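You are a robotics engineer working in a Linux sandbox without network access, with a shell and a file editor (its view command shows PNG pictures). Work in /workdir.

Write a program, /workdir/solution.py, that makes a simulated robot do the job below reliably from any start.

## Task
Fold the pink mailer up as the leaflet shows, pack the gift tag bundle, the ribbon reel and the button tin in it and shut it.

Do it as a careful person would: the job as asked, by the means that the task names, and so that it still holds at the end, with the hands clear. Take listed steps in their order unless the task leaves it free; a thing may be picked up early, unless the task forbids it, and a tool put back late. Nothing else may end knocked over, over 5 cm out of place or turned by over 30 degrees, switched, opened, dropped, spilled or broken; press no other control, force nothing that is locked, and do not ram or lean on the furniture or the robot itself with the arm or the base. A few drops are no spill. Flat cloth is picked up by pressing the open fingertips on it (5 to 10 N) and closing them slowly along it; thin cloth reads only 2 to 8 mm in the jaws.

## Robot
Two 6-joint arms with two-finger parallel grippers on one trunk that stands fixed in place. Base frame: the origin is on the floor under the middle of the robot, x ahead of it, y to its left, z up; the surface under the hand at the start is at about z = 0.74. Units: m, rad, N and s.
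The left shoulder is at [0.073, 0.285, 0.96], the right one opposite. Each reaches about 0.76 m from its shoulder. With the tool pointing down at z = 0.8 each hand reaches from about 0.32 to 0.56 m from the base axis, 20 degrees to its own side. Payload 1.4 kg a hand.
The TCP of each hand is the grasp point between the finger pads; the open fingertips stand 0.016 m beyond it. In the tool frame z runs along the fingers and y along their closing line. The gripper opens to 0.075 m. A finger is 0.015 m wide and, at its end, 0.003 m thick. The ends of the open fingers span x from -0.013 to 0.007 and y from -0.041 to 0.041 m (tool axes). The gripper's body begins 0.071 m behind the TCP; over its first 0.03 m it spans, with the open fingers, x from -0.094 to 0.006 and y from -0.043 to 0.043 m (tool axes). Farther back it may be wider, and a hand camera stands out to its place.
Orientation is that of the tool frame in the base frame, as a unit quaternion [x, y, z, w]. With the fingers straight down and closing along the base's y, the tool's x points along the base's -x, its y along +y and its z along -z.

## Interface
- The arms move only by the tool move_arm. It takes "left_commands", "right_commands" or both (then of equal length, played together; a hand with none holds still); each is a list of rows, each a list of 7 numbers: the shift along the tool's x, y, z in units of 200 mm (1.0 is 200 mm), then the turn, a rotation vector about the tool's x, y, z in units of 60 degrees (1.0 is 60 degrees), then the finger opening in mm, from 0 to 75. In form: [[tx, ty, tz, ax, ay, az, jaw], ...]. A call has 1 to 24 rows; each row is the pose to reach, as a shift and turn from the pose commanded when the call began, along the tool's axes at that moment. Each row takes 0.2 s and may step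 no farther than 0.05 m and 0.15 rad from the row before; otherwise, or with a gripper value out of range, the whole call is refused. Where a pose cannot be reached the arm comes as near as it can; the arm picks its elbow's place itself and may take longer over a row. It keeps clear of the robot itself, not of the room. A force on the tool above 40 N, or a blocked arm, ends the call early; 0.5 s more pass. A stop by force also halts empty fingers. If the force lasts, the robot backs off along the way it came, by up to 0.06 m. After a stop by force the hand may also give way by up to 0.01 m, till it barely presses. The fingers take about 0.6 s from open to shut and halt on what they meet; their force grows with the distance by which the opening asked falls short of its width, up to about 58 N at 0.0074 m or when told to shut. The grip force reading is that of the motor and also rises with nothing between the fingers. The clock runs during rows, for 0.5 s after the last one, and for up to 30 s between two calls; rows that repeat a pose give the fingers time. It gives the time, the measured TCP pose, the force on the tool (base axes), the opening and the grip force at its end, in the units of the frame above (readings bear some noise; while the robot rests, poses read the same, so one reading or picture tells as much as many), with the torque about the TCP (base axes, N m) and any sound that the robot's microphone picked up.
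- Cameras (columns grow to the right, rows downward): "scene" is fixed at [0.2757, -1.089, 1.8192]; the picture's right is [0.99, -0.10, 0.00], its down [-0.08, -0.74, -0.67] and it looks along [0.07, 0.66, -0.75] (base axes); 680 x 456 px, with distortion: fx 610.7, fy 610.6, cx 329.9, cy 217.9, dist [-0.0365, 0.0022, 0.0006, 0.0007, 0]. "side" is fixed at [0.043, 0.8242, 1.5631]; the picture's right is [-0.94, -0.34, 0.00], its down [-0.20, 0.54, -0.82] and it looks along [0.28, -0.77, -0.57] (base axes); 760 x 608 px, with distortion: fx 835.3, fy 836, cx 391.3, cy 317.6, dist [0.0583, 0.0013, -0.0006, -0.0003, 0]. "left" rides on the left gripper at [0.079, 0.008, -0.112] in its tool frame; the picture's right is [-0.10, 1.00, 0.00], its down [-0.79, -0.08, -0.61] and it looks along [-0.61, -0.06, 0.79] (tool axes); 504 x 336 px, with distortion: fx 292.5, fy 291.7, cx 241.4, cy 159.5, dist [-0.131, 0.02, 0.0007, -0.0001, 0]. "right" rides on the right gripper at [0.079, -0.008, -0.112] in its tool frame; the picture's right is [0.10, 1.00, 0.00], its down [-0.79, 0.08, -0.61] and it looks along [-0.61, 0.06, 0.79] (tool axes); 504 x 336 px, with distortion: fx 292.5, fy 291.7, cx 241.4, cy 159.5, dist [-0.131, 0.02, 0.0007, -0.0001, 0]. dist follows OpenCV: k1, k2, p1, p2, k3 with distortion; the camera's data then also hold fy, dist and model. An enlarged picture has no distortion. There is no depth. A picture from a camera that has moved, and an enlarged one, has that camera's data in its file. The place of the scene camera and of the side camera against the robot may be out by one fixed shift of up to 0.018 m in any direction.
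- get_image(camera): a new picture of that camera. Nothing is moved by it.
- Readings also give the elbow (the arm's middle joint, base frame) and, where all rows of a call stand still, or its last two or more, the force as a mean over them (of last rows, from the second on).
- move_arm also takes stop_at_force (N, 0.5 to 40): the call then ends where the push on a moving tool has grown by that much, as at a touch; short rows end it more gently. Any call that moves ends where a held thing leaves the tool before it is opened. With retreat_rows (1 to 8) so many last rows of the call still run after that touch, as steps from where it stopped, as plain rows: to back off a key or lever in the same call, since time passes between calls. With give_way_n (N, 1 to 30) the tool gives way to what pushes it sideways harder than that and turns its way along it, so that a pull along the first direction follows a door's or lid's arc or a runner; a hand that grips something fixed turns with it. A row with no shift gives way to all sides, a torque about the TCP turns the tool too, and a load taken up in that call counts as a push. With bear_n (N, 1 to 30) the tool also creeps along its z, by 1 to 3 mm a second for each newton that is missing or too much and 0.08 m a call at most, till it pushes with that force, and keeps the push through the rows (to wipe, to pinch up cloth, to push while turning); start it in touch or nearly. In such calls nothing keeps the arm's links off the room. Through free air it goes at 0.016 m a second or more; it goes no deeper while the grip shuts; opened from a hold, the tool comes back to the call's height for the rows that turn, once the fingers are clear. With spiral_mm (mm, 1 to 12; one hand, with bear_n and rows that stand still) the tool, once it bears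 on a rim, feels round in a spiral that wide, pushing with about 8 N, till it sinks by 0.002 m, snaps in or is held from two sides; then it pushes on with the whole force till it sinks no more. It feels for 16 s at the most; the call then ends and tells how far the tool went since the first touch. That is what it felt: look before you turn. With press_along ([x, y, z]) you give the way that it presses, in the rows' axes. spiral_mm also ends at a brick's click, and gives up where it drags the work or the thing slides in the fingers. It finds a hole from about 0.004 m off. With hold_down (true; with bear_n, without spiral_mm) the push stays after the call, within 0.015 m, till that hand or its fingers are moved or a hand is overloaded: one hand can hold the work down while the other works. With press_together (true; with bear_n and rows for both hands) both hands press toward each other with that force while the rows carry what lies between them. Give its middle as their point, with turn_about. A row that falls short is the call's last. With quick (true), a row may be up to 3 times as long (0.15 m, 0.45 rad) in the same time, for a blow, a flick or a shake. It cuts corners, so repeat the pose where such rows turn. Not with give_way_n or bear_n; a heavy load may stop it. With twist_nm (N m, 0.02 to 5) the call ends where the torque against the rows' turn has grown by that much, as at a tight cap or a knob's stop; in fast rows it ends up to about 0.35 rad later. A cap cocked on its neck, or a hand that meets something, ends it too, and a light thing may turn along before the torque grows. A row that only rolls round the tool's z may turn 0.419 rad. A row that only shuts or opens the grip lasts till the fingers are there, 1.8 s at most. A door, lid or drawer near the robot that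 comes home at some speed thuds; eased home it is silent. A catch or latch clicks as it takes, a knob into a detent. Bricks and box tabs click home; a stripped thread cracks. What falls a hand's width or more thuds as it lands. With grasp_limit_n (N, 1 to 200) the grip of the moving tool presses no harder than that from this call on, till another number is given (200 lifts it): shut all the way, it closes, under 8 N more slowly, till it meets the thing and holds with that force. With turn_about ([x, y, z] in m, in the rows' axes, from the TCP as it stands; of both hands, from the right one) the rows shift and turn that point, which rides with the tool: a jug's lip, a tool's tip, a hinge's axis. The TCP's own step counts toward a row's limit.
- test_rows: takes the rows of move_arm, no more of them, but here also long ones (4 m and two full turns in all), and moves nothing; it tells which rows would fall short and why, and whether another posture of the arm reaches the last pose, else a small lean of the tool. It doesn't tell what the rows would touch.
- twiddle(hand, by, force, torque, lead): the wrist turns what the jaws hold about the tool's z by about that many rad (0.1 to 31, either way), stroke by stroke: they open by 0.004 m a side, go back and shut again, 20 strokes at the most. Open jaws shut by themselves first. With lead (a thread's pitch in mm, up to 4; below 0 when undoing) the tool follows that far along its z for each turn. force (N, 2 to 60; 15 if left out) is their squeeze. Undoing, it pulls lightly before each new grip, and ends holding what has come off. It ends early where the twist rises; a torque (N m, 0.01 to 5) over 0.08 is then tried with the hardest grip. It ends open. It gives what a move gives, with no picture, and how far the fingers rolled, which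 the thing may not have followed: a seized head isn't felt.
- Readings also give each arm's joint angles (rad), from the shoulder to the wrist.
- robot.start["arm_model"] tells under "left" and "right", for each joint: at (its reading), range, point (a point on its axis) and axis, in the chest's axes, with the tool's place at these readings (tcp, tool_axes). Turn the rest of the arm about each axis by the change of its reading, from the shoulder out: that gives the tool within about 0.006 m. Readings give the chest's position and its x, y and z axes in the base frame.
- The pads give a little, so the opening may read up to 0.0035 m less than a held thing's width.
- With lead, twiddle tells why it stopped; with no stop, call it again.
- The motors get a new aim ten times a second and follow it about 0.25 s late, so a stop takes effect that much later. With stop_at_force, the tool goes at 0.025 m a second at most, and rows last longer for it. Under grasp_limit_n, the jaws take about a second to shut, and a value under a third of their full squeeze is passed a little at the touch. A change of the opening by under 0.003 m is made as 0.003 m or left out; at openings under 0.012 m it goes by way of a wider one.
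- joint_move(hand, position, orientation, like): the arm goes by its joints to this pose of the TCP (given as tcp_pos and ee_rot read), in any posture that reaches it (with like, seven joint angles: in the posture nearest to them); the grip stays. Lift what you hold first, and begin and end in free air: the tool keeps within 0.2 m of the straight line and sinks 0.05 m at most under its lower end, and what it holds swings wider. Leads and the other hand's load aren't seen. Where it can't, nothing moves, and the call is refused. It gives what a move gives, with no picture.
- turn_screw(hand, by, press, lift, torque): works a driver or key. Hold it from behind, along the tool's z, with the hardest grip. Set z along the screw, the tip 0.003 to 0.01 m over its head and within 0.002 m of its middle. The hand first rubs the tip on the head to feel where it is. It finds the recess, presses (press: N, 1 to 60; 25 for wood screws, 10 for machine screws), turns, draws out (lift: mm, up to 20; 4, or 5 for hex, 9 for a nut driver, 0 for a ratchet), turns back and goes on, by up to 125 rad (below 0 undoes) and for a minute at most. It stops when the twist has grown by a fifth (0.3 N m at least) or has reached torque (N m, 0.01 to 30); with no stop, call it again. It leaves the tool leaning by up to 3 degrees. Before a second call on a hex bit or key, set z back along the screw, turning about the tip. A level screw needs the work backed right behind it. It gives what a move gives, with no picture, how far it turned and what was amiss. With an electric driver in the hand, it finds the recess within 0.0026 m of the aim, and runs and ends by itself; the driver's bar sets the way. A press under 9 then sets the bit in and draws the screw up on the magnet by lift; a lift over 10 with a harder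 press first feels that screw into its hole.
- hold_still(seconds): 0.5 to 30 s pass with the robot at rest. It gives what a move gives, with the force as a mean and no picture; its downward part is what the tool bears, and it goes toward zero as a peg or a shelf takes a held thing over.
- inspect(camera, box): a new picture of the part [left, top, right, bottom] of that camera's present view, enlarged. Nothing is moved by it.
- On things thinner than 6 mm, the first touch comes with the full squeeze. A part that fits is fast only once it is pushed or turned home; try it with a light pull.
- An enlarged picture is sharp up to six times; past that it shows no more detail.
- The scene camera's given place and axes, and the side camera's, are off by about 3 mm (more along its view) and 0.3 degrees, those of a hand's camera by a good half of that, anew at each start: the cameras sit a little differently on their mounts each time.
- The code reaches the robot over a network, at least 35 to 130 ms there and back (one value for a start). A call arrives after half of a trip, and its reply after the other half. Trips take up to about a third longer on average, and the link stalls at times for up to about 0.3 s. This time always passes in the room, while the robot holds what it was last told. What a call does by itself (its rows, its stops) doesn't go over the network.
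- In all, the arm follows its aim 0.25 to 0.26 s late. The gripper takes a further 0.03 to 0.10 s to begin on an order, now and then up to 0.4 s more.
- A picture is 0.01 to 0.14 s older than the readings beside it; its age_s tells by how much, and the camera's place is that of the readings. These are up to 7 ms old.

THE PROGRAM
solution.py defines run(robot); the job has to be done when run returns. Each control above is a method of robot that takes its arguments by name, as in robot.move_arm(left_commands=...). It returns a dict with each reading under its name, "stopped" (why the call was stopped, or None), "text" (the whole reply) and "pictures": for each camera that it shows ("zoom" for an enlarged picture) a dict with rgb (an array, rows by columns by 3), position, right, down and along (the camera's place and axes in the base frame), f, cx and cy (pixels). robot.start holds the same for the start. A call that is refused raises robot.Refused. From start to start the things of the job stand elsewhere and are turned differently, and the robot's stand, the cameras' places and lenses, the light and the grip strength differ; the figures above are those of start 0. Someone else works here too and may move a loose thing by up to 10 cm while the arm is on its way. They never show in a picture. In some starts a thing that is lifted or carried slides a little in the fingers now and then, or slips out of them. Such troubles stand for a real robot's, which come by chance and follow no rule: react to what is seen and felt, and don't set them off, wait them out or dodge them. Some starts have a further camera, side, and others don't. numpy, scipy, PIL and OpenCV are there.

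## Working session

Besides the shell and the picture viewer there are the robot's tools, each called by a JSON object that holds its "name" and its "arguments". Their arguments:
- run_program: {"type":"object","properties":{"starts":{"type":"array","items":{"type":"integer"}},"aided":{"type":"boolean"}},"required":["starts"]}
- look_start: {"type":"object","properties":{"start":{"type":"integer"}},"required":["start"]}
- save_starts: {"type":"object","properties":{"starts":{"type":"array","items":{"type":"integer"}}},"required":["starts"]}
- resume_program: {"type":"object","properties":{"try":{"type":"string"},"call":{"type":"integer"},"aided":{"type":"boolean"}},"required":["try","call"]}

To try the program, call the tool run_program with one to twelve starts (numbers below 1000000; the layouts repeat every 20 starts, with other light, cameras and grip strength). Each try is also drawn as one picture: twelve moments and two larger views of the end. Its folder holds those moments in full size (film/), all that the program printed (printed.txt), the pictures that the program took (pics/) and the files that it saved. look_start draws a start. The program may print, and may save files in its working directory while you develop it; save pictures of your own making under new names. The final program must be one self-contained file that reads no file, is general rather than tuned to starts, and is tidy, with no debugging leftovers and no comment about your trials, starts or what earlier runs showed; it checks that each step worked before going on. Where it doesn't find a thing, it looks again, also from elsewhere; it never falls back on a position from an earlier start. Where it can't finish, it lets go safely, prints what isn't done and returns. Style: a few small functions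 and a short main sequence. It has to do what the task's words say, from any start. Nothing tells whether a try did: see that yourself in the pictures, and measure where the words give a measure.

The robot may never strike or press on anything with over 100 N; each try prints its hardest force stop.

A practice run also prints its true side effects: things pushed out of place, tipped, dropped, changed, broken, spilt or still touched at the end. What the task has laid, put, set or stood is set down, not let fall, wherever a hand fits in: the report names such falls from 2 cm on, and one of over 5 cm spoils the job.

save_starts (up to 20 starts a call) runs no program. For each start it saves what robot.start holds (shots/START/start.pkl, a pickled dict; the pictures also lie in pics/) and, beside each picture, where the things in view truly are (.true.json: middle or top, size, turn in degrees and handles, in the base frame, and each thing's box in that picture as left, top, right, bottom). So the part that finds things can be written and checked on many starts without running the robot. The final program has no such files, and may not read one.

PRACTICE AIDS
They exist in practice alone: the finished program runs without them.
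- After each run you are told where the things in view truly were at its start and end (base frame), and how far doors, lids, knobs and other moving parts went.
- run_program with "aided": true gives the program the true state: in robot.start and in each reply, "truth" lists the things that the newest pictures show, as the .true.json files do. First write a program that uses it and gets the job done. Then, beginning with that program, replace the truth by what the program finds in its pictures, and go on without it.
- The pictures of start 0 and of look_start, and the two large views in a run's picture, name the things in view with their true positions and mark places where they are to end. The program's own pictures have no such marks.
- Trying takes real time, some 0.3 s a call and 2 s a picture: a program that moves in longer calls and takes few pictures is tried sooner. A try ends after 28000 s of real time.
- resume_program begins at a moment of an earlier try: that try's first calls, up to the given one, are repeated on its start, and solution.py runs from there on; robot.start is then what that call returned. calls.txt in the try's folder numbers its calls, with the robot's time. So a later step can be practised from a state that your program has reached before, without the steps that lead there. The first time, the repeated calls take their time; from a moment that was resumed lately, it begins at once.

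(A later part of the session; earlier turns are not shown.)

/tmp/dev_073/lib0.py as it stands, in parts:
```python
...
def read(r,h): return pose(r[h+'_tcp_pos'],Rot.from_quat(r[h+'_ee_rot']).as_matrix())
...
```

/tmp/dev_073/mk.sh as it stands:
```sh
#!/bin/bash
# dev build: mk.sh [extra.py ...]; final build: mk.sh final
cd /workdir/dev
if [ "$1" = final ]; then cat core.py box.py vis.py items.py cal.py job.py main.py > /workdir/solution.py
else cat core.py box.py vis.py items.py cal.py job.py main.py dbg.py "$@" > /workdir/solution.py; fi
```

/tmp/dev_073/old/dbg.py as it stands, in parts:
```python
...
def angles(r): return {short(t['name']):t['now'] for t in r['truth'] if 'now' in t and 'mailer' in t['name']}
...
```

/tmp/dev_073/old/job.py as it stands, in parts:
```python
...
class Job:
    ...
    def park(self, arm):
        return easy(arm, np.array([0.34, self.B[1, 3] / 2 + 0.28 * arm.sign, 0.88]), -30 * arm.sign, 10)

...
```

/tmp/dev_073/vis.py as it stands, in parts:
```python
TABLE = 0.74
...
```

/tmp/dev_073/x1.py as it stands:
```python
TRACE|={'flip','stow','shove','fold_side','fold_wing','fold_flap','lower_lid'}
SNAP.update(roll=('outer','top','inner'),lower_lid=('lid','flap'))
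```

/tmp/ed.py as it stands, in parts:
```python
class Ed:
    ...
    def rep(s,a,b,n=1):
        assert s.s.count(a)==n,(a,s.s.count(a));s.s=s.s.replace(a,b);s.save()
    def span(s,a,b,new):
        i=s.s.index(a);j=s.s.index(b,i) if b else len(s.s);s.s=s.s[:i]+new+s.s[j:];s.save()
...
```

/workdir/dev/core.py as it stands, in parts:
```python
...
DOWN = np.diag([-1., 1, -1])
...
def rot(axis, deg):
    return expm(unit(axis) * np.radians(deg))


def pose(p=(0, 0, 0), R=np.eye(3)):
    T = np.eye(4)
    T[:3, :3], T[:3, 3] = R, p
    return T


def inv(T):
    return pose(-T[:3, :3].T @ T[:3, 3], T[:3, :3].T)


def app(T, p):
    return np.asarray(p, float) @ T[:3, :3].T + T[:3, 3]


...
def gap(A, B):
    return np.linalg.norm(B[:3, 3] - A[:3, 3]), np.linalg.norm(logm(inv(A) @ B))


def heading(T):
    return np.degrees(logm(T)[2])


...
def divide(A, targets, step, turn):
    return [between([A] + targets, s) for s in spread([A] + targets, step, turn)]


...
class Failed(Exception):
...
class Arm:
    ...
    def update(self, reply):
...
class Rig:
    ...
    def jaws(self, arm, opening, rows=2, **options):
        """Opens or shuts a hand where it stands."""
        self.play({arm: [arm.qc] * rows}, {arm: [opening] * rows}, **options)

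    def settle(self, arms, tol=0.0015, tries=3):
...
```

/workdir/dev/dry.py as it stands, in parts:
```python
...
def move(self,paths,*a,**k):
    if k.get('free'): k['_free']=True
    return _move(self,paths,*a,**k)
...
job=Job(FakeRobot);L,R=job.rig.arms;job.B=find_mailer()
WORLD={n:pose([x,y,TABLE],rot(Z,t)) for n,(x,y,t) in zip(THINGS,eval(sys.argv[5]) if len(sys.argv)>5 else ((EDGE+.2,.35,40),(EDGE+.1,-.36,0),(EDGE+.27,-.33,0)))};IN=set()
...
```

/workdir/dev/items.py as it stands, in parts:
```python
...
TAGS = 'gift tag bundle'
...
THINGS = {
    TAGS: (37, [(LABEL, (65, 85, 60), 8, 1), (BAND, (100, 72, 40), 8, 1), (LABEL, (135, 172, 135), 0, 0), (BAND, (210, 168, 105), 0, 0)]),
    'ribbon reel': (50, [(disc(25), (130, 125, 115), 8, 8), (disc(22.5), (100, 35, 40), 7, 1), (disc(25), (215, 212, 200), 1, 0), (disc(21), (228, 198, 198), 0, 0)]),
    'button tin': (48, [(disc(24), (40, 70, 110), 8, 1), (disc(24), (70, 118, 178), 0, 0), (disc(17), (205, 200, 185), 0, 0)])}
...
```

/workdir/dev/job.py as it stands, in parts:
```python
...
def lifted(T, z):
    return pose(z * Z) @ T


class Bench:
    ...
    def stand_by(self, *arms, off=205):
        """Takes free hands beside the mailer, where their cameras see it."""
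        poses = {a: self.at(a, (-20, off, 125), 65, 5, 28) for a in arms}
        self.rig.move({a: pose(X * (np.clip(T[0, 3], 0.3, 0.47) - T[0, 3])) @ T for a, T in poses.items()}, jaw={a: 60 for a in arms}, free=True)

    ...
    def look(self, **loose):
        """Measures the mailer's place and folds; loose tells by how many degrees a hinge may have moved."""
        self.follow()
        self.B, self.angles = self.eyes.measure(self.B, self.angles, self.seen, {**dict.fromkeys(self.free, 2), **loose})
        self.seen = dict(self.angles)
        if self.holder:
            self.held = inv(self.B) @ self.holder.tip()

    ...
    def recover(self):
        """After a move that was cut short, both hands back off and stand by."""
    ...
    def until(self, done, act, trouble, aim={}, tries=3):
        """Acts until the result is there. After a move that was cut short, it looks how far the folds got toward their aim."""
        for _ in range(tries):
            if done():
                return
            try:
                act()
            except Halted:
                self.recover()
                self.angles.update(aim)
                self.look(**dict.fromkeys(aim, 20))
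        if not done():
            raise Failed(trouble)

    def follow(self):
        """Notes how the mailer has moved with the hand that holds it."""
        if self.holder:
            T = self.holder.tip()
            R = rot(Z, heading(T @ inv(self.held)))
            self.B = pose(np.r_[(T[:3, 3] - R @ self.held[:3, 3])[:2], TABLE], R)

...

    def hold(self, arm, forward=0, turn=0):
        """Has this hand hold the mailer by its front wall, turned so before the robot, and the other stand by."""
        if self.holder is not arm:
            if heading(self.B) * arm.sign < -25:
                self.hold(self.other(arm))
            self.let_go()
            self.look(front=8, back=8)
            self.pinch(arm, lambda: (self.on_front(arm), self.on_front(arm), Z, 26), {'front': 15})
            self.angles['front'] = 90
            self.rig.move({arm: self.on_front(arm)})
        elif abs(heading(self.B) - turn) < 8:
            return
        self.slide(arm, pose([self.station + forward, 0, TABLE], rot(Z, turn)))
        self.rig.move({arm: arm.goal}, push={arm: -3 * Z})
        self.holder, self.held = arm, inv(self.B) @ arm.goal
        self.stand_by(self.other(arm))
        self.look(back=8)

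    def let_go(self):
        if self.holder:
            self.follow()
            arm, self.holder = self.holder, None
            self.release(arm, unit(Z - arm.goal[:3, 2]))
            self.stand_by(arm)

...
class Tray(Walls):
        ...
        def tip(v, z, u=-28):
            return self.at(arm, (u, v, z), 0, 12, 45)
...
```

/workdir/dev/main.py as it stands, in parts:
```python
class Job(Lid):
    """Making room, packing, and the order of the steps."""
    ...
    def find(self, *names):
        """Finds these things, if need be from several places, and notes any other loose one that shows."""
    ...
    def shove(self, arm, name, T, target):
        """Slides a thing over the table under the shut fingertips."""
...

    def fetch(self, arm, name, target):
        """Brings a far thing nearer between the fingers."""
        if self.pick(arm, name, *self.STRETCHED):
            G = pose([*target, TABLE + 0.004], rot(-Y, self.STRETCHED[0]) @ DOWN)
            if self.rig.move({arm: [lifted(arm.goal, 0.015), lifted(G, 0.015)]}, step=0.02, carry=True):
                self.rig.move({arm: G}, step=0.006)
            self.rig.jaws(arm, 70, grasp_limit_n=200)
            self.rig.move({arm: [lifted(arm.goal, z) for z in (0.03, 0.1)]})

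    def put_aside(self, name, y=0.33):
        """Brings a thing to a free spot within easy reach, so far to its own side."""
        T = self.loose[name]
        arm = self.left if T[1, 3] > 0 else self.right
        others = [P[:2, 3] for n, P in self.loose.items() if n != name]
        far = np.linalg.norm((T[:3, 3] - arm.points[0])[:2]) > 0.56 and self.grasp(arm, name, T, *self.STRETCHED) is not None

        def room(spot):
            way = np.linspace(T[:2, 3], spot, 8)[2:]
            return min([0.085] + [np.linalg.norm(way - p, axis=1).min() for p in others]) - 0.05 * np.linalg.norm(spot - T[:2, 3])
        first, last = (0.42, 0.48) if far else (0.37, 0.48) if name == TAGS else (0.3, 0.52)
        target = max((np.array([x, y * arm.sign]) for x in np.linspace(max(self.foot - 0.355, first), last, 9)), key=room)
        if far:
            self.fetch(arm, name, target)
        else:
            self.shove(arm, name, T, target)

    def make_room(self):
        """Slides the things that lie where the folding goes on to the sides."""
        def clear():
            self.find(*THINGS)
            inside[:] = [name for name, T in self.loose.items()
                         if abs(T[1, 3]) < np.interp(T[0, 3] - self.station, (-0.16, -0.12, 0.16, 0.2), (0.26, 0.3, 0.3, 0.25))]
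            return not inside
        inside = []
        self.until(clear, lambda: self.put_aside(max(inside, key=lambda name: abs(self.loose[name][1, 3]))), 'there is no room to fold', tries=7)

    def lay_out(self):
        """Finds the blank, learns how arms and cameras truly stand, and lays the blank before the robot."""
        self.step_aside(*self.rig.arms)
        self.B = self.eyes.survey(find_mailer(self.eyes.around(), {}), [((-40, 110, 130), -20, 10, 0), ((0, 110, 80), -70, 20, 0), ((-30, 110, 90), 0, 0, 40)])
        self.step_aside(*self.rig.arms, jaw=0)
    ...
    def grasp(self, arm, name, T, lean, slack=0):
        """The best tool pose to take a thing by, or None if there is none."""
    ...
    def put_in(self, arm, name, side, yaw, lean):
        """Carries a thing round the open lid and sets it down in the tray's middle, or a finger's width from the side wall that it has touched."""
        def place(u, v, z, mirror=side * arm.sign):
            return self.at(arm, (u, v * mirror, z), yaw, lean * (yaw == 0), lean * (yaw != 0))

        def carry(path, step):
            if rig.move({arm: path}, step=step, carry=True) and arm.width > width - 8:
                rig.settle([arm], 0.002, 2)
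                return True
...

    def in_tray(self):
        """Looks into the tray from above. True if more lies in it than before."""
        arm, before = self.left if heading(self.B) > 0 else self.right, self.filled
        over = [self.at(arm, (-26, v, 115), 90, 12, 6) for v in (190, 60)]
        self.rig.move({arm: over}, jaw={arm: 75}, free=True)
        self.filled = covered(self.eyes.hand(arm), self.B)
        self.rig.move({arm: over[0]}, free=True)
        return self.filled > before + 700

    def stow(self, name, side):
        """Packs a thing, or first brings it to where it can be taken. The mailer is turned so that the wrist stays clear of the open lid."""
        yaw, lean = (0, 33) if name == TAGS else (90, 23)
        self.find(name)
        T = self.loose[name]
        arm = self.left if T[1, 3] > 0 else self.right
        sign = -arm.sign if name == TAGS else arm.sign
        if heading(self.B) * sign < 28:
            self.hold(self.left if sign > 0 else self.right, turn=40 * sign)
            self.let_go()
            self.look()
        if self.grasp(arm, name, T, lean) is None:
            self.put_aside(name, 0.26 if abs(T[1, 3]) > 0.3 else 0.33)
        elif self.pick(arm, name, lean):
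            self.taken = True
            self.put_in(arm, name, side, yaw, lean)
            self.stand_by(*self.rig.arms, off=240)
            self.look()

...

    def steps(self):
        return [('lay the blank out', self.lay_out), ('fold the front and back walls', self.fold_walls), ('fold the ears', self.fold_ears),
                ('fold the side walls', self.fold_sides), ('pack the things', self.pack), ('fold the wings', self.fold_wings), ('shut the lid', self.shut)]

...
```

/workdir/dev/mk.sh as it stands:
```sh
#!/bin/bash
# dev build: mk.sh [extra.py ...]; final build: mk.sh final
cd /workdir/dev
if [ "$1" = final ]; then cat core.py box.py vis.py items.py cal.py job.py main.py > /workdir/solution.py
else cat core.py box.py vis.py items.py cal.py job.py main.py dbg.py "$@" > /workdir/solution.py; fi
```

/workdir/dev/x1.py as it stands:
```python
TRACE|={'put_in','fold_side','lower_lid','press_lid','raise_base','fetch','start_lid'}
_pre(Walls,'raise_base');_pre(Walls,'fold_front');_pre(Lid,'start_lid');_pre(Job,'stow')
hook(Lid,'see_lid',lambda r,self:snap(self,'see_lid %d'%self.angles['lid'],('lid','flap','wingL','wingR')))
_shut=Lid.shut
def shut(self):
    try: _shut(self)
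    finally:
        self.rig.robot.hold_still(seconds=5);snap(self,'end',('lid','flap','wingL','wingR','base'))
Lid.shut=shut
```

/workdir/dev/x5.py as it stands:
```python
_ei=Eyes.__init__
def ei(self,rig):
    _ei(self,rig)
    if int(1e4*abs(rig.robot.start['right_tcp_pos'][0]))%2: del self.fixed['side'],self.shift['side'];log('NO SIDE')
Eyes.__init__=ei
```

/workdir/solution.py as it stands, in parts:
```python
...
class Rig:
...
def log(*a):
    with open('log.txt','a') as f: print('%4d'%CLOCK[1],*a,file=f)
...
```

View /tmp/a.png

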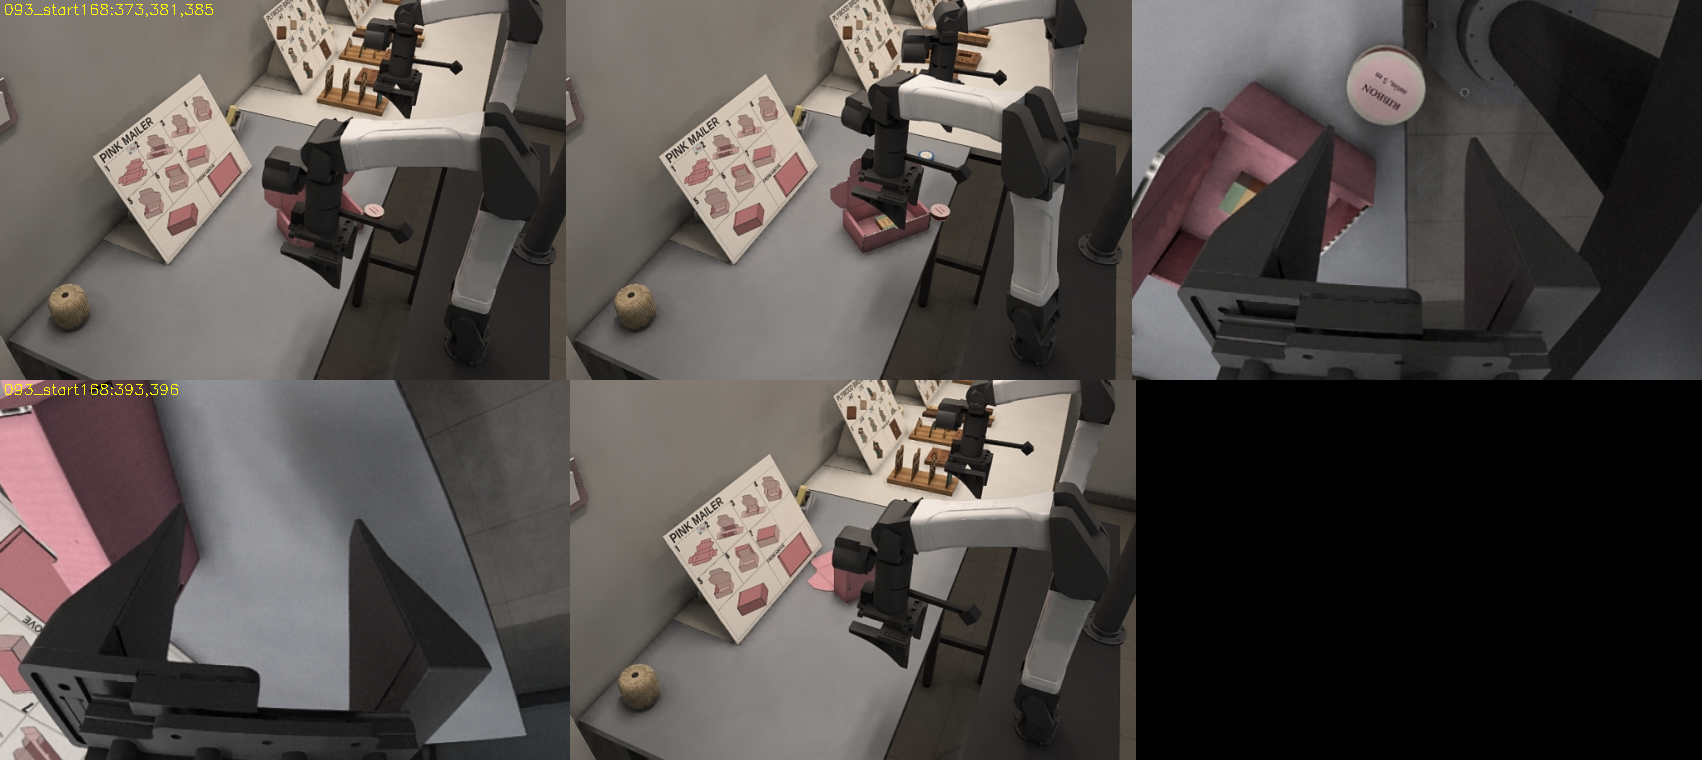

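```bash
cd /workdir/dev; cat dry.py; sed -n 1,89p geo.py; cat ed.py
```

```text
# offline dry run: python3 dry.py foot [first step] ; reports the least clearances per routine
exec(open('/workdir/dev/off.py').read())
import traceback,collections
FOOT=float(sys.argv[1]);EDGE=FOOT-.405
REP=collections.OrderedDict();SWEPT=[];ROWS=[0]
Arm.lag=lambda s,q:np.zeros((2,6))
FLEX=FLEX*0
_plan=Arm.plan
def plan(s,path,push):
    s.real=_plan(s,path,0*push);return _plan(s,path,push)
Arm.plan=plan
def who():
    n=[f.name for f in traceback.extract_stack() if f.filename in('job.py','main.py','cal.py') and f.name not in('<lambda>','until','fold','stroke','carry')]
    return '/'.join(n[-2:]) if n[-1] in('stand_by','pinch','release','slide','bend','step_aside','roll') else n[-1]
def play(self,commands,jaws={},carry=False,**o):
    w=who();rep=REP.setdefault(w,{});n=len(next(iter(commands.values())));ROWS[0]+=n+2.5
    for i in range(n):
        for a,q in commands.items():
            a.qc=q[i];r=a.real[min(i,len(a.real)-1)] if a.real else a.q;step=np.degrees(np.abs(r-a.q).max());rep['jump']=min(rep.get('jump',(99,))[0],30-step),a.tag
            a.q=r;a.jaw=jaws[a][i] if a in jaws else a.jaw;a.width=max(a.jaw,3 if w not in('pick','put_in') else job.thing-1.5);a.read=a.cmd=a.fk(a.q)
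        if i%2 and i<n-1: continue
        SS={a:spheres(a,a.q,a.jaw) for a in self.arms}
        def note(k,v,txt):
            if v<rep.get(k,(1e9,))[0]: rep[k]=(v,txt+(' '+str((app(inv(job.B),a.tip()[:3,3])*1000).round()) if k in('slab','leaf','box') or w=='put_in' else ''))
        CC={a:spheres(a,a.qc,a.jaw)[0] for a in self.arms};d,p,r=min(clearance(SS[L][0],SS[R][0]),clearance(CC[L],CC[R]));note('arms',d*1000-22,SS[L][1][p]+'/'+SS[R][1][r])
        for a in commands:
            S,lab=SS[a];lab=np.array(lab);m=np.degrees(np.minimum(a.qc-a.range[:,0],a.range[:,1]-a.qc));note('joint',m.min(),a.tag+'J%d'%(m.argmin()+1))
            note('askew',10-np.degrees(gap(a.tip(),a.goal)[1]) if i==n-1 else 99,a.tag)
            h=np.where(lab!='finger',(S[:,2]-S[:,3]-.74)*1000,999);note('table',h.min()-10,a.tag+lab[h.argmin()])
            h=np.minimum(chest(S,lab),chest(CC[a],lab));note('slab',h.min(),a.tag+lab[h.argmin()])
            h=((FOOT-S[:,0])*.883+(S[:,2]-.74)*.47-S[:,3])*1000;note('leaf',h.min(),a.tag+lab[h.argmin()])
            SWEPT.append(S[S[:,2]-S[:,3]<.74+.030])
            if o.get('_free') or w.endswith(('stand_by','step_aside','put_in','pick')):
                for pn,d in panel_dist(S,job.B,job.angles).items():
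                    if (not w.endswith('stand_by') or i>0) and not(pn=='base' and w=='put_in'): note('box'+lab[d.argmin()]*(w=='put_in'),d.min(),a.tag+lab[d.argmin()]+':'+pn)
        if job.angles['front']>0 and w!='fold_front':
            P=np.concatenate([app(job.B@T,RIMS[k][0]) for k,T in frames(job.angles).items()]);note('boxleaf',(((FOOT-P[:,0])*.883+(P[:,2]-.74)*.47)*1000).min(),'')
            P=P[P[:,2]<.76];SWEPT.append(np.c_[P[::3],np.zeros(len(P[::3]))]);note('edge',(job.B[0,3]-EDGE)*1000-30,'')
    for a in commands: a.real=[]
    return True
Rig.play=play
_move=Rig.move
def move(self,paths,*a,**k):
    if k.get('free'): k['_free']=True
    return _move(self,paths,*a,**k)
Rig.move=move
Rig.settle=lambda *a,**k:None
Rig.clicks=property(lambda s:time.time(),lambda s,v:None)
Eyes.measure=lambda s,B,angles,before,loose:(B,{**angles,'lid':91} if angles['lid']==75 else dict(angles))
Eyes.sight=lambda s,a:None
Eyes.calibrate=lambda s:np.zeros(0)
Eyes.align=Eyes.around=lambda *a:None
find_mailer=lambda *a:pose([float(sys.argv[2]) if len(sys.argv)>2 else EDGE+.1,float(sys.argv[3]) if len(sys.argv)>3 else -.05,TABLE],rot(Z,float(sys.argv[4]) if len(sys.argv)>4 else 15))
find_leaflet=lambda c:FOOT
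job=Job(FakeRobot);L,R=job.rig.arms;job.B=find_mailer()
WORLD={n:pose([x,y,TABLE],rot(Z,t)) for n,(x,y,t) in zip(THINGS,eval(sys.argv[5]) if len(sys.argv)>5 else ((EDGE+.2,.35,40),(EDGE+.1,-.36,0),(EDGE+.27,-.33,0)))};IN=set()
find_thing=lambda c,n,*a,**k:WORLD[n]
Eyes.hand=lambda *a:None
lid_angle=lambda *a:90
covered=lambda c,B:time.time()*1e9
_stow,_shove=Job.stow,Job.shove
_fetch=Job.fetch
def fetch(s,a,n,t): print('fetch',n,t);s.thing=THINGS[n][0];_fetch(s,a,n,t);WORLD[n]=pose([*t,TABLE])
Job.fetch=fetch
def stow(s,n,v):
    s.thing=THINGS[n][0];T=WORLD[n];_stow(s,n,v)
    if WORLD[n] is T: IN.add(n)
def shove(s,a,n,T,t): print('shove',n,T[:2,3],t);_shove(s,a,n,T,t);WORLD[n]=pose([*t,TABLE],T[:3,:3])
Job.stow,Job.shove=stow,shove
SW={}
try:
    for name,f in job.steps():
        SWEPT.clear();f();SW[name]=np.concatenate(SWEPT)
except Failed as e: print('FAILED',e,[f.name for f in traceback.extract_tb(e.__traceback__)])
for w,rep in REP.items():
    s=' '.join('%s=%.0f(%s)'%(k,*v) for k,v in rep.items() if v[0]<dict(joint=9,askew=5,jump=10).get(k,15))
    if s: print('%-26s'%w,s)
print('rows',ROWS[0],'->',ROWS[0]*.2,'s')
pickle.dump(SW,open('/tmp/swept_%s.pkl'%sys.argv[1],'wb'))
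def line(a,b,r,n): return [[*(np.array(a,float)+(np.array(b,float)-a)*s),r] for s in np.linspace(0,1,n)]
def tool_spheres(jaw,sign):
    S=[]
    for s in(1,-1):
        for z in(1.5,5,9,14,20,27,35,44,54,64,73):
            r=np.interp(z,[0,28,55,75],[3,6.5,15,22])/2;back=np.interp(z,[0,28,55,66,73],[-7.5,-31,-55,-70,-98]);y=s*(jaw/2+r)
            S+=line([6-r,y,-z],[back+r,y,-z],r,int((6-back)/(2.2*r))+2)
    nf=len(S)
    for x in(-82,-57,-31,-6):
        for y in(-30,0,30): S.append([x,y,-95,13])
    S+=line([-44,0,-125],[-44,0,-195],29,4)+[[-84,0,-118,15]]+line([-10,0,-144],[80,8*sign,-144],6,8)+[[88,8*sign,-142,17]]
    return np.array(S)/1000,nf
def spheres(a,q,jaw):
    T,P,A=a.chain(q);T=T@TIP;S,nf=tool_spheres(jaw,a.sign);S[:,:3]=app(T,S[:,:3])
    W=app(T,[-.044,0,-.184]);out=A[4]*np.sign(A[4]@(P[4]-W))
    f=unit(P[2]-P[3])
    E=line(W+out*.045,W+out*.075,0.03,2)+line(P[3]-A[3]*.012,P[3]+A[3]*.012,.034,2)+line(P[3]+f*.04,P[2],.035,7)
    lab=['finger']*nf+['rail']*12+['cyl']*5+['cam']*9+['j5']*2+['j4']*2+['fore']*7
    return np.vstack([S,E]),lab
def clearance(S1,S2):
    D=np.linalg.norm(S1[:,None,:3]-S2[None,:,:3],axis=2)-S1[:,None,3]-S2[None,:,3]
    i,j=np.unravel_index(D.argmin(),D.shape);return D[i,j],i,j
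def panel_dist(S,B,ang):
    out={}
    for n,F in frames(ang).items():
        p=app(inv(B@F),S[:,:3])*1000;poly=np.array(PANELS[n][3],np.float32)
        d=np.array([max(0,-cv2.pointPolygonTest(poly,(float(a),float(b)),True)) for a,b in p[:,:2]])
        out[n]=np.hypot(d,p[:,2]-1.5)-1.5-S[:,3]*1000
    return out
def check(rig,B,poses,ang={},label='',near=12):
    """poses {arm:(T,jaw)}"""
    SS={};s=label
    for a,(T,jaw) in poses.items():
        q,e=a.ik(T,np.radians([-40*a.sign,50,90,40,90,0]),tool=TIP);S,lab=spheres(a,q,jaw);SS[a]=S
        s+=' | %s'%a.side[0].upper()
        if e[0]>.001 or e[1]>.02: s+=' UNREACH(%.0fmm %.0fdeg)'%(e[0]*1e3,np.degrees(e[1]))
        m=np.degrees(np.minimum(q-a.range[:,0],a.range[:,1]-q));
        if m.min()<18: s+=' J%d:%.0f'%(m.argmin()+1,m.min())
        h=(S[:,2]-S[:,3]-.74)*1000;h[:lab.index('rail')//2][:8]=99;k=[i for i in range(len(S)) if lab[i]!='finger'];i=k[h[k].argmin()]
        if h[i]<30: s+=' table:%s %.0f'%(lab[i],h[i])
        d=(np.hypot(np.maximum(S[:,0]-.15,0),np.maximum(np.abs(S[:,2]-.895)-.025,0))-S[:,3])*1000
        if d.min()<35: s+=' slab:%s %.0f'%(lab[d.argmin()],d.min())
        for n,d in panel_dist(S,B,ang).items():
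            i=d.argmin()
            if d[i]<near: s+=' %s:%s@%.0f %.0f'%(n,lab[i],-1000*app(inv(T),S[i,:3])[2],d[i])
    if len(SS)==2:
        d,i,j=clearance(*SS.values());s+=' || arms %.0f %s/%s'%(d*1000,lab[i],lab[j])
    print(s)
def margin(a,T):
    """least joint margin in degrees (negative: beyond), ignoring limits in IK"""
    q0,_=a.ik(T,np.radians([-40*a.sign,50,90,40,90,0]),tool=TIP)
    q,e=a.ik(T,q0,limits=False,tool=TIP)
    if e[0]>.002 or e[1]>.03: return -99
    return np.degrees(np.minimum(q-a.range[:,0],a.range[:,1]-q)).min()
def poly_dist(poly,p):
    a=np.array(poly,float);b=np.roll(a,-1,0);d=b-a
    t=(((p[:,None]-a)*d).sum(2)/(d*d).sum(1).clip(1e-9)).clip(0,1)
    D=np.linalg.norm(p[:,None]-a-t[...,None]*d,axis=2).min(1)
    return np.where(within(poly,p/1000),0,D)
def panel_dist(S,B,ang):
    out={}
    for n,F in frames(ang).items():
        p=app(inv(B@F),S[:,:3])*1000
        out[n]=np.hypot(poly_dist(PANELS[n][3],p[:,:2]),p[:,2]-1.5)-1.5-S[:,3]*1000
    return out
FOOT=.61
def scores(a,T,jaw,B,ang,work=(),other=None,skip=()):
    """named clearances; the work panels may be touched by the fingertip only"""
    q,e=a.ik(T,np.radians([-40*a.sign,50,90,40,90,0]),tool=TIP)
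    if e[0]>.001 or e[1]>.02: return {'ik':-50-np.degrees(e[1])}
    S,lab=spheres(a,q,jaw);lab=np.array(lab);depth=-1000*app(inv(T),S[:,:3])[:,2]
    m=np.degrees(np.minimum(q-a.range[:,0],a.range[:,1]-q));o={'J%d'%(m.argmin()+1):m.min()*1.5-8}
    body=lab!='finger'
    o['table']=((S[:,2]-S[:,3]-.74)*1000)[body].min()-20
    o['slab']=((np.hypot(np.maximum(S[:,0]-.15,0),np.maximum(np.abs(S[:,2]-.895)-.025,0))-S[:,3])*1000).min()-30
    o['leaf']=(((FOOT-S[:,0])*.883+(S[:,2]-.74)*.47-S[:,3])*1000).min()-10
    for n,d in panel_dist(S,B,ang).items():
        if n in skip: continue
        if n in work: d=np.where(depth>12,d+12*(1-depth/60).clip(0),99)
        o[n+':'+lab[d.argmin()]]=d.min()
    if other is not None:
        d,i,j=clearance(S,other);o['arm:'+lab[i]]=d*1000-22
    return o
def worst(o,k=2): return ' '.join('%s=%.0f'%kv for kv in sorted(o.items(),key=lambda kv:kv[1])[:k])
def body(a,T,jaw): return spheres(a,a.ik(T,np.radians([-40*a.sign,50,90,40,90,0]),tool=TIP)[0],jaw)[0]
SLACK={'finger':20,'rail':11,'cyl':16,'cam':14,'j5':15,'j4':15,'fore':15}
def chest(S,lab):
    dx=S[:,0]-.147;dz=np.maximum(S[:,2]-.855,.803-S[:,2])
    return (np.hypot(dx.clip(0),dz.clip(0))+np.maximum(dx,dz).clip(None,0)-S[:,3])*1000-np.array([SLACK[l] for l in lab])
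class Ed:
    def __init__(s,f): s.p='/workdir/dev/'+f;s.s=open(s.p).read()
    def rep(s,a,b,n=1):
        assert s.s.count(a)==n,(a,s.s.count(a));s.s=s.s.replace(a,b);s.save()
    def span(s,a,b,new):
        i=s.s.index(a);j=s.s.index(b,i) if b else len(s.s);s.s=s.s[:i]+new+s.s[j:];s.save()
    def save(s): open(s.p,'w').write(s.s)
```

```bash
cd /workdir/dev; mkdir -p old/v093; cp core.py box.py vis.py items.py cal.py job.py main.py old/v093/; cat > e1.py <<'EOF'
from ed import Ed
j=Ed('job.py')
j.span("        for _ in range(tries):\n            if done():","    def follow(self):",'''        for left in range(tries, -1, -1):
            try:
                if done():
                    return
                if left:
                    act()
            except Halted:
                self.recover()
                self.angles.update(aim)
                self.look(**dict.fromkeys(aim, 20))
        raise Failed(trouble)

''')
j.rep("def hold(self, arm, forward=0, turn=0):","def hold(self, arm, forward=0, turn=0, aside=0):")
j.rep("pose([self.station + forward, 0, TABLE], rot(Z, turn)))\n        self.rig.move({arm: arm.goal}, push","pose([self.station + forward, aside, TABLE], rot(Z, turn)))\n        self.rig.move({arm: arm.goal}, push")
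m=Ed('main.py')
m.span("    def fetch(self","        T = self.loose[name]\n        arm = self.left",'''    def loosen(self, arm, opening):
        """Takes the load off a hand, then opens it."""
        self.rig.move({arm: arm.tip()})
        self.rig.jaws(arm, opening, grasp_limit_n=200)

    def set_down(self, arm, way, G):
        """Carries what the hand holds along a way and sets it down on the table at the pose G."""
        if self.rig.move({arm: [*way, lifted(G, 0.015)]}, step=0.02, carry=True):
            self.rig.move({arm: G}, step=0.006)
        self.loosen(arm, 70)
        self.rig.move({arm: [lifted(arm.goal, z) for z in (0.03, 0.1)]})

    def put_aside(self, arm, name, y=0.33):
        """Brings a thing to a free spot within easy reach, so far to the arm's side; a far thing goes between the fingers."""
''')
m.rep("        T = self.loose[name]\n        arm = self.left if T[1, 3] > 0 else self.right\n        others","        T = self.loose[name]\n        others")
m.rep('''        if far:
            self.fetch(arm, name, target)
        else:
            self.shove(arm, name, T, target)
''','''        if not far:
            self.shove(arm, name, T, target)
        elif self.pick(arm, name, *self.STRETCHED):
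            self.set_down(arm, [lifted(arm.goal, 0.015)], pose([*target, TABLE + 0.004], rot(-Y, self.STRETCHED[0]) @ DOWN))
''')
m.rep('''            return not inside
        inside = []
        self.until(clear, lambda: self.put_aside(max(inside, key=lambda name: abs(self.loose[name][1, 3]))), 'there is no room to fold', tries=7)
''','''            return not inside

        def move_outermost():
            name = max(inside, key=lambda name: abs(self.loose[name][1, 3]))
            self.put_aside(self.left if self.loose[name][1, 3] > 0 else self.right, name)
        inside = []
        self.until(clear, move_outermost, 'there is no room to fold', tries=7)
''')
m.span("        def carry(path, step):","    def in_tray(self):",'''        def carry(path, step, settle=2):
            held = rig.move({arm: path}, step=step, carry=True) and arm.width > width - 8
            rig.settle([arm], 0.002, settle * held)
            return held

        def back(spared=0):
            passed = np.argmin([gap(T, arm.goal)[0] for T in (home, *way)])
            return [lifted(arm.goal, 0.018), *way[:max(0, passed - spared)][::-1]]
        rig, width, home = self.rig, THINGS[name][0], arm.goal
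        way = [place(70, 200, 80, 1), place(10, 178, 80, 1), place(-15, 140, 82, 1), place(-10, 40, 80), place(-7, 40, 45)]
        try:
            if carry([lifted(home, 0.015), lifted(home, 0.04), *way[:4]], 0.025) and carry([way[4], place(-5, 45, 29), place(-4, 68, 27)], 0.006):
                v = 1000 * abs(app(inv(self.B), arm.tip()[:3, 3])[1]) - (16 if side == arm.sign else 21)
                carry([place(-3, v + 6, 14), place(-2, v, 9), place(-2, v, 6.5)], 0.005, 0)
                self.B = self.B @ pose(0.008 * side * Y)
        except Halted:
            self.set_down(arm, [*back(1), lifted(home, 0.04)], home)
            raise
        self.loosen(arm, width + 6)
        rig.move({arm: back()}, step=0.015)

''')
m.rep("True if more lies in it than before.","True if one more thing lies in it than before.")
m.rep("return self.filled > before + 700","return 400 < self.filled - before < 3600")
m.span("    def stow(self","    def steps(self):",'''    def park(self, turn, aside=0):
        """Leaves the mailer standing turned so, and far enough ahead that nothing is carried past the table's edge."""
        x = np.clip(self.foot - 0.235, self.station, 0.485)
        if max(np.divide(gap(self.B, pose([x, aside, TABLE], rot(Z, turn))), (0.025, 0.2))) > 1:
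            self.hold(self.left if (turn or heading(self.B)) > 0 else self.right, x - self.station, turn, aside)
            self.let_go()
            self.look()

    def stow(self, name, side):
        """Packs a thing, or first brings it to where it can be taken. The mailer is turned so that the wrist stays clear of the open lid."""
        yaw, lean = (0, 33) if name == TAGS else (90, 23)
        self.taken = False
        self.find(name)
        T = self.loose[name]
        arm = self.left if T[1, 3] > self.B[1, 3] else self.right
        near = T[1, 3] * arm.sign < 0.23
        self.park(*(0, -0.13 * arm.sign) if near else (40 * (-arm.sign if name == TAGS else arm.sign), 0))
        if near or self.grasp(arm, name, T, lean) is None:
            self.put_aside(arm, name, 0.26 if abs(T[1, 3]) > 0.3 else 0.33)
        elif self.pick(arm, name, lean):
            self.taken = True
            self.put_in(arm, name, side, yaw, lean)
            self.stand_by(*self.rig.arms, off=240)
            self.look()

    def pack(self):
        self.park(-40)
        self.filled = 0
        for name, side in zip(THINGS, (0, 1, -1)):
            self.taken = False
            self.until(lambda: self.taken and self.in_tray(), lambda: self.stow(name, side), 'the %s does not get into the mailer' % name, tries=8)
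            del self.loose[name]
        self.stand_by(*self.rig.arms)

''')
d=Ed('dry.py')
d.span("_fetch=Job.fetch","def stow(s",'''_sd=Job.set_down
def set_down(s,a,way,G):
    print('set_down',s.name,G[:2,3]);_sd(s,a,way,G);WORLD[s.name]=pose([*G[:2,3],TABLE])
Job.set_down=set_down
_pick=Job.pick
def pick(s,a,n,*h): s.thing=THINGS[n][0];s.name=n;return _pick(s,a,n,*h)
Job.pick=pick
''')
d.rep("covered=lambda c,B:time.time()*1e9","covered=lambda c,B:job.filled+2000")
d.rep("'stroke','carry')","'stroke','carry','loosen')")
EOF
python3 e1.py; for f in 0.555 0.65 0.70 0.75; do echo == $f; python3 dry.py $f | grep -i 'put_in\|pick\|in_tray\|park\|hold\|FAILED\|shove\|set_down\|rows\|stow'; done
```

```text
== 0.555
hold/stand_by              joint=9(LJ4)
put_in                     leaf=-3(Lfinger [ 70. 200.  80.]) boxrail=9(Rrail:wingL [-2. 47.  7.]) boxj5=14(Rj5:flap [ -2. -52.   7.]) boxfinger=-1(Rfinger:innerR [ -4. -68.  27.])
stow/stand_by              joint=9(LJ4) leaf=2(Lfinger [ 56. 199.  84.])
rows 2711.0 -> 542.2 s
== 0.65
hold/stand_by              joint=9(LJ4)
put_in                     boxrail=9(Rrail:wingL [-2. 47.  7.]) boxj5=12(Rj5:flap [ -2. -52.   7.]) boxfinger=-1(Rfinger:innerR [ -4. -68.  27.])
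stow/stand_by              joint=9(LJ4)
rows 2467.0 -> 493.40000000000003 s
== 0.70
hold/stand_by              joint=9(LJ4)
put_in                     jump=8(R) boxrail=9(Rrail:lid [-2. 39.  7.]) boxj5=8(Rj5:flap [ -2. -52.   7.]) boxfinger=-1(Rfinger:innerR [ -4. -68.  27.])
stow/stand_by              joint=9(LJ4)
rows 2470.0 -> 494.0 s
== 0.75
set_down gift tag bundle [0.54 0.35]Traceback (most recent call last):
  File "job.py", line 100, in until
    act()
    ~~~^^
  File "main.py", line 207, in <lambda>
    self.until(lambda: self.taken and self.in_tray(), lambda: self.stow(name, side), 'the %s does not get into the mailer' % name, tries=8)
                                                              ~~~~~~~~~^^^^^^^^^^^^
  File "/workdir/dev/dry.py", line 70, in stow
    s.thing=THINGS[n][0];T=WORLD[n];_stow(s,n,v)
                                    ~~~~~^^^^^^^
  File "main.py", line 198, in stow
    self.put_in(arm, name, side, yaw, lean)
    ~~~~~~~~~~~^^^^^^^^^^^^^^^^^^^^^^^^^^^^
  File "main.py", line 158, in put_in
    if carry([lifted(home, 0.015), lifted(home, 0.04), *way[:4]], 0.025) and carry([way[4], place(-5, 45, 29), place(-4, 68, 27)], 0.006):
       ~~~~~^^^^^^^^^^^^^^^^^^^^^^^^^^^^^^^^^^^^^^^^^^^^^^^^^^^^^^^^^^^^
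  File "main.py", line 148, in carry
    held = rig.move({arm: path}, step=step, carry=True) and arm.width > width - 8
           ~~~~~~~~^^^^^^^^^^^^^^^^^^^^^^^^^^^^^^^^^^^^
  File "/workdir/dev/dry.py", line 45, in move
    return _move(self,paths,*a,**k)
  File "core.py", line 274, in move
    commands[a] = a.plan(dense, np.array([np.interp(s, range(len(p)), F) for F in loads.T]).T)
                  ~~~~~~^^^^^^^^^^^^^^^^^^^^^^^^^^^^^^^^^^^^^^^^^^^^^^^^^^^^^^^^^^^^^^^^^^^^^^
  File "/workdir/dev/dry.py", line 10, in plan
    s.real=_plan(s,path,0*push);return _plan(s,path,push)
           ~~~~~^^^^^^^^^^^^^^^
  File "core.py", line 197, in plan
    raise Halted('the %s hand cannot reach %s' % (self.side, T[:3, 3].round(3)))
Halted: the left hand cannot reach [0.67 0.11 0.82]

During handling of the above exception, another exception occurred:

Traceback (most recent call last):
  File "/workdir/dev/dry.py", line 77, in <module>
    SWEPT.clear();f();SW[name]=np.concatenate(SWEPT)
                  ~^^
  File "main.py", line 207, in pack
    self.until(lambda: self.taken and self.in_tray(), lambda: self.stow(name, side), 'the %s does not get into the mailer' % name, tries=8)
    ~~~~~~~~~~^^^^^^^^^^^^^^^^^^^^^^^^^^^^^^^^^^^^^^^^^^^^^^^^^^^^^^^^^^^^^^^^^^^^^^^^^^^^^^^^^^^^^^^^^^^^^^^^^^^^^^^^^^^^^^^^^^^^^^^^^^^^^
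  File "job.py", line 102, in until
    self.recover()
    ~~~~~~~~~~~~^^
  File "job.py", line 91, in recover
    self.rig.anchor(arm)
    ~~~~~~~~~~~~~~~^^^^^
  File "core.py", line 223, in anchor
    self.note(self.robot.joint_move(hand=arm.side, **arm.posture))
              ^^^^^^^^^^^^^^^^^^^^^
AttributeError: type object 'FakeRobot' has no attribute 'joint_move'
```

```bash
cd /workdir/dev; cat > e1.py <<'EOF'
from ed import Ed
m=Ed('main.py')
m.rep("        way = [place(70, 200, 80, 1), place(10, 178, 80, 1), place(-15, 140, 82, 1), place(-10, 40, 80), place(-7, 40, 45)]\n",
"""        way = [place(-30 if name == TAGS else u, v, 80, 1) for u, v in ((70, 205), (10, 178), (-15, 135))] + [place(-10, 40, 80), place(-7, 40, 45)]
""")
EOF
python3 e1.py; for f in 0.555 0.70 0.75; do echo == $f; python3 dry.py $f 2>&1 | grep -i 'put_in\|pick\|in_tray\|park\|hold\|FAILED\|shove\|set_down\|rows\|stow\|Halted'; done
```

```text
== 0.555
hold/stand_by              joint=9(LJ4)
put_in                     boxrail=9(Rrail:wingL [-2. 47.  7.]) boxj5=14(Rj5:flap [ -2. -52.   7.]) boxfinger=-1(Rfinger:innerR [ -4. -68.  27.])
stow/stand_by              joint=9(LJ4)
rows 2702.0 -> 540.4 s
== 0.70
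hold/stand_by              joint=9(LJ4)
put_in                     boxrail=9(Rrail:lid [-2. 39.  7.]) boxj5=8(Rj5:flap [ -2. -52.   7.]) boxfinger=-1(Rfinger:innerR [ -4. -68.  27.])
stow/stand_by              joint=9(LJ4)
rows 2463.0 -> 492.6 s
== 0.75
hold/stand_by              joint=9(LJ4)
put_in                     boxrail=9(Rrail:wingL [-2. 47.  7.]) boxj5=7(Rj5:flap [ -2. -52.   7.]) boxfinger=-1(Rfinger:innerR [ -4. -68.  27.])
stow/stand_by              joint=9(LJ4)
rows 2466.0 -> 493.20000000000005 s
```

```bash
cd /workdir/dev; cat > x6.py <<'EOF'
_play6=Rig.play;DROPS={}
def play6(self,commands,jaws={},carry=False,**o):
    fr=sys._getframe()
    while fr and fr.f_code.co_name!='put_in': fr=fr.f_back
    if fr and carry and len(list(commands.values())[0])>12:
        name=fr.f_locals['name'];(a,q),=commands.items()
        if not DROPS:
            rng=np.random.default_rng(int(1e4*abs(self.robot.start['left_tcp_pos'][0]))+int(1e4*abs(self.robot.start['right_tcp_pos'][1])))
            DROPS.update({n:rng.uniform(*r) for n,r in zip(THINGS,((-200,260),(40,200),(60,260)))})
        v=[app(inv(JOB[0].B),a.tip(x)[:3,3])*1000 for x in q];cut=[i for i,p in enumerate(v) if p[1]*a.sign<DROPS[name] and p[2]>50]
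        if cut and DROPS[name]>30 and v[0][2]<20:
            DROPS[name]=-999;i=cut[0]+1
            if _play6(self,{a:q[:i]},{a:jaws[a][:i]},True):
                _play6(self,{a:[q[i-1]]*2},{a:[75,75]},grasp_limit_n=200);_play6(self,{a:[q[i-1]]*2},{a:[24,24]})
            a.goal=a.tip();log('DROP',name,v[i-1].round());return False
    return _play6(self,commands,jaws,carry,**o)
Rig.play=play6
EOF
./mk.sh x1.py x5.py x6.py; python3 -c "import ast;ast.parse(open('/workdir/solution.py').read())"
```

```text
(no output)
```

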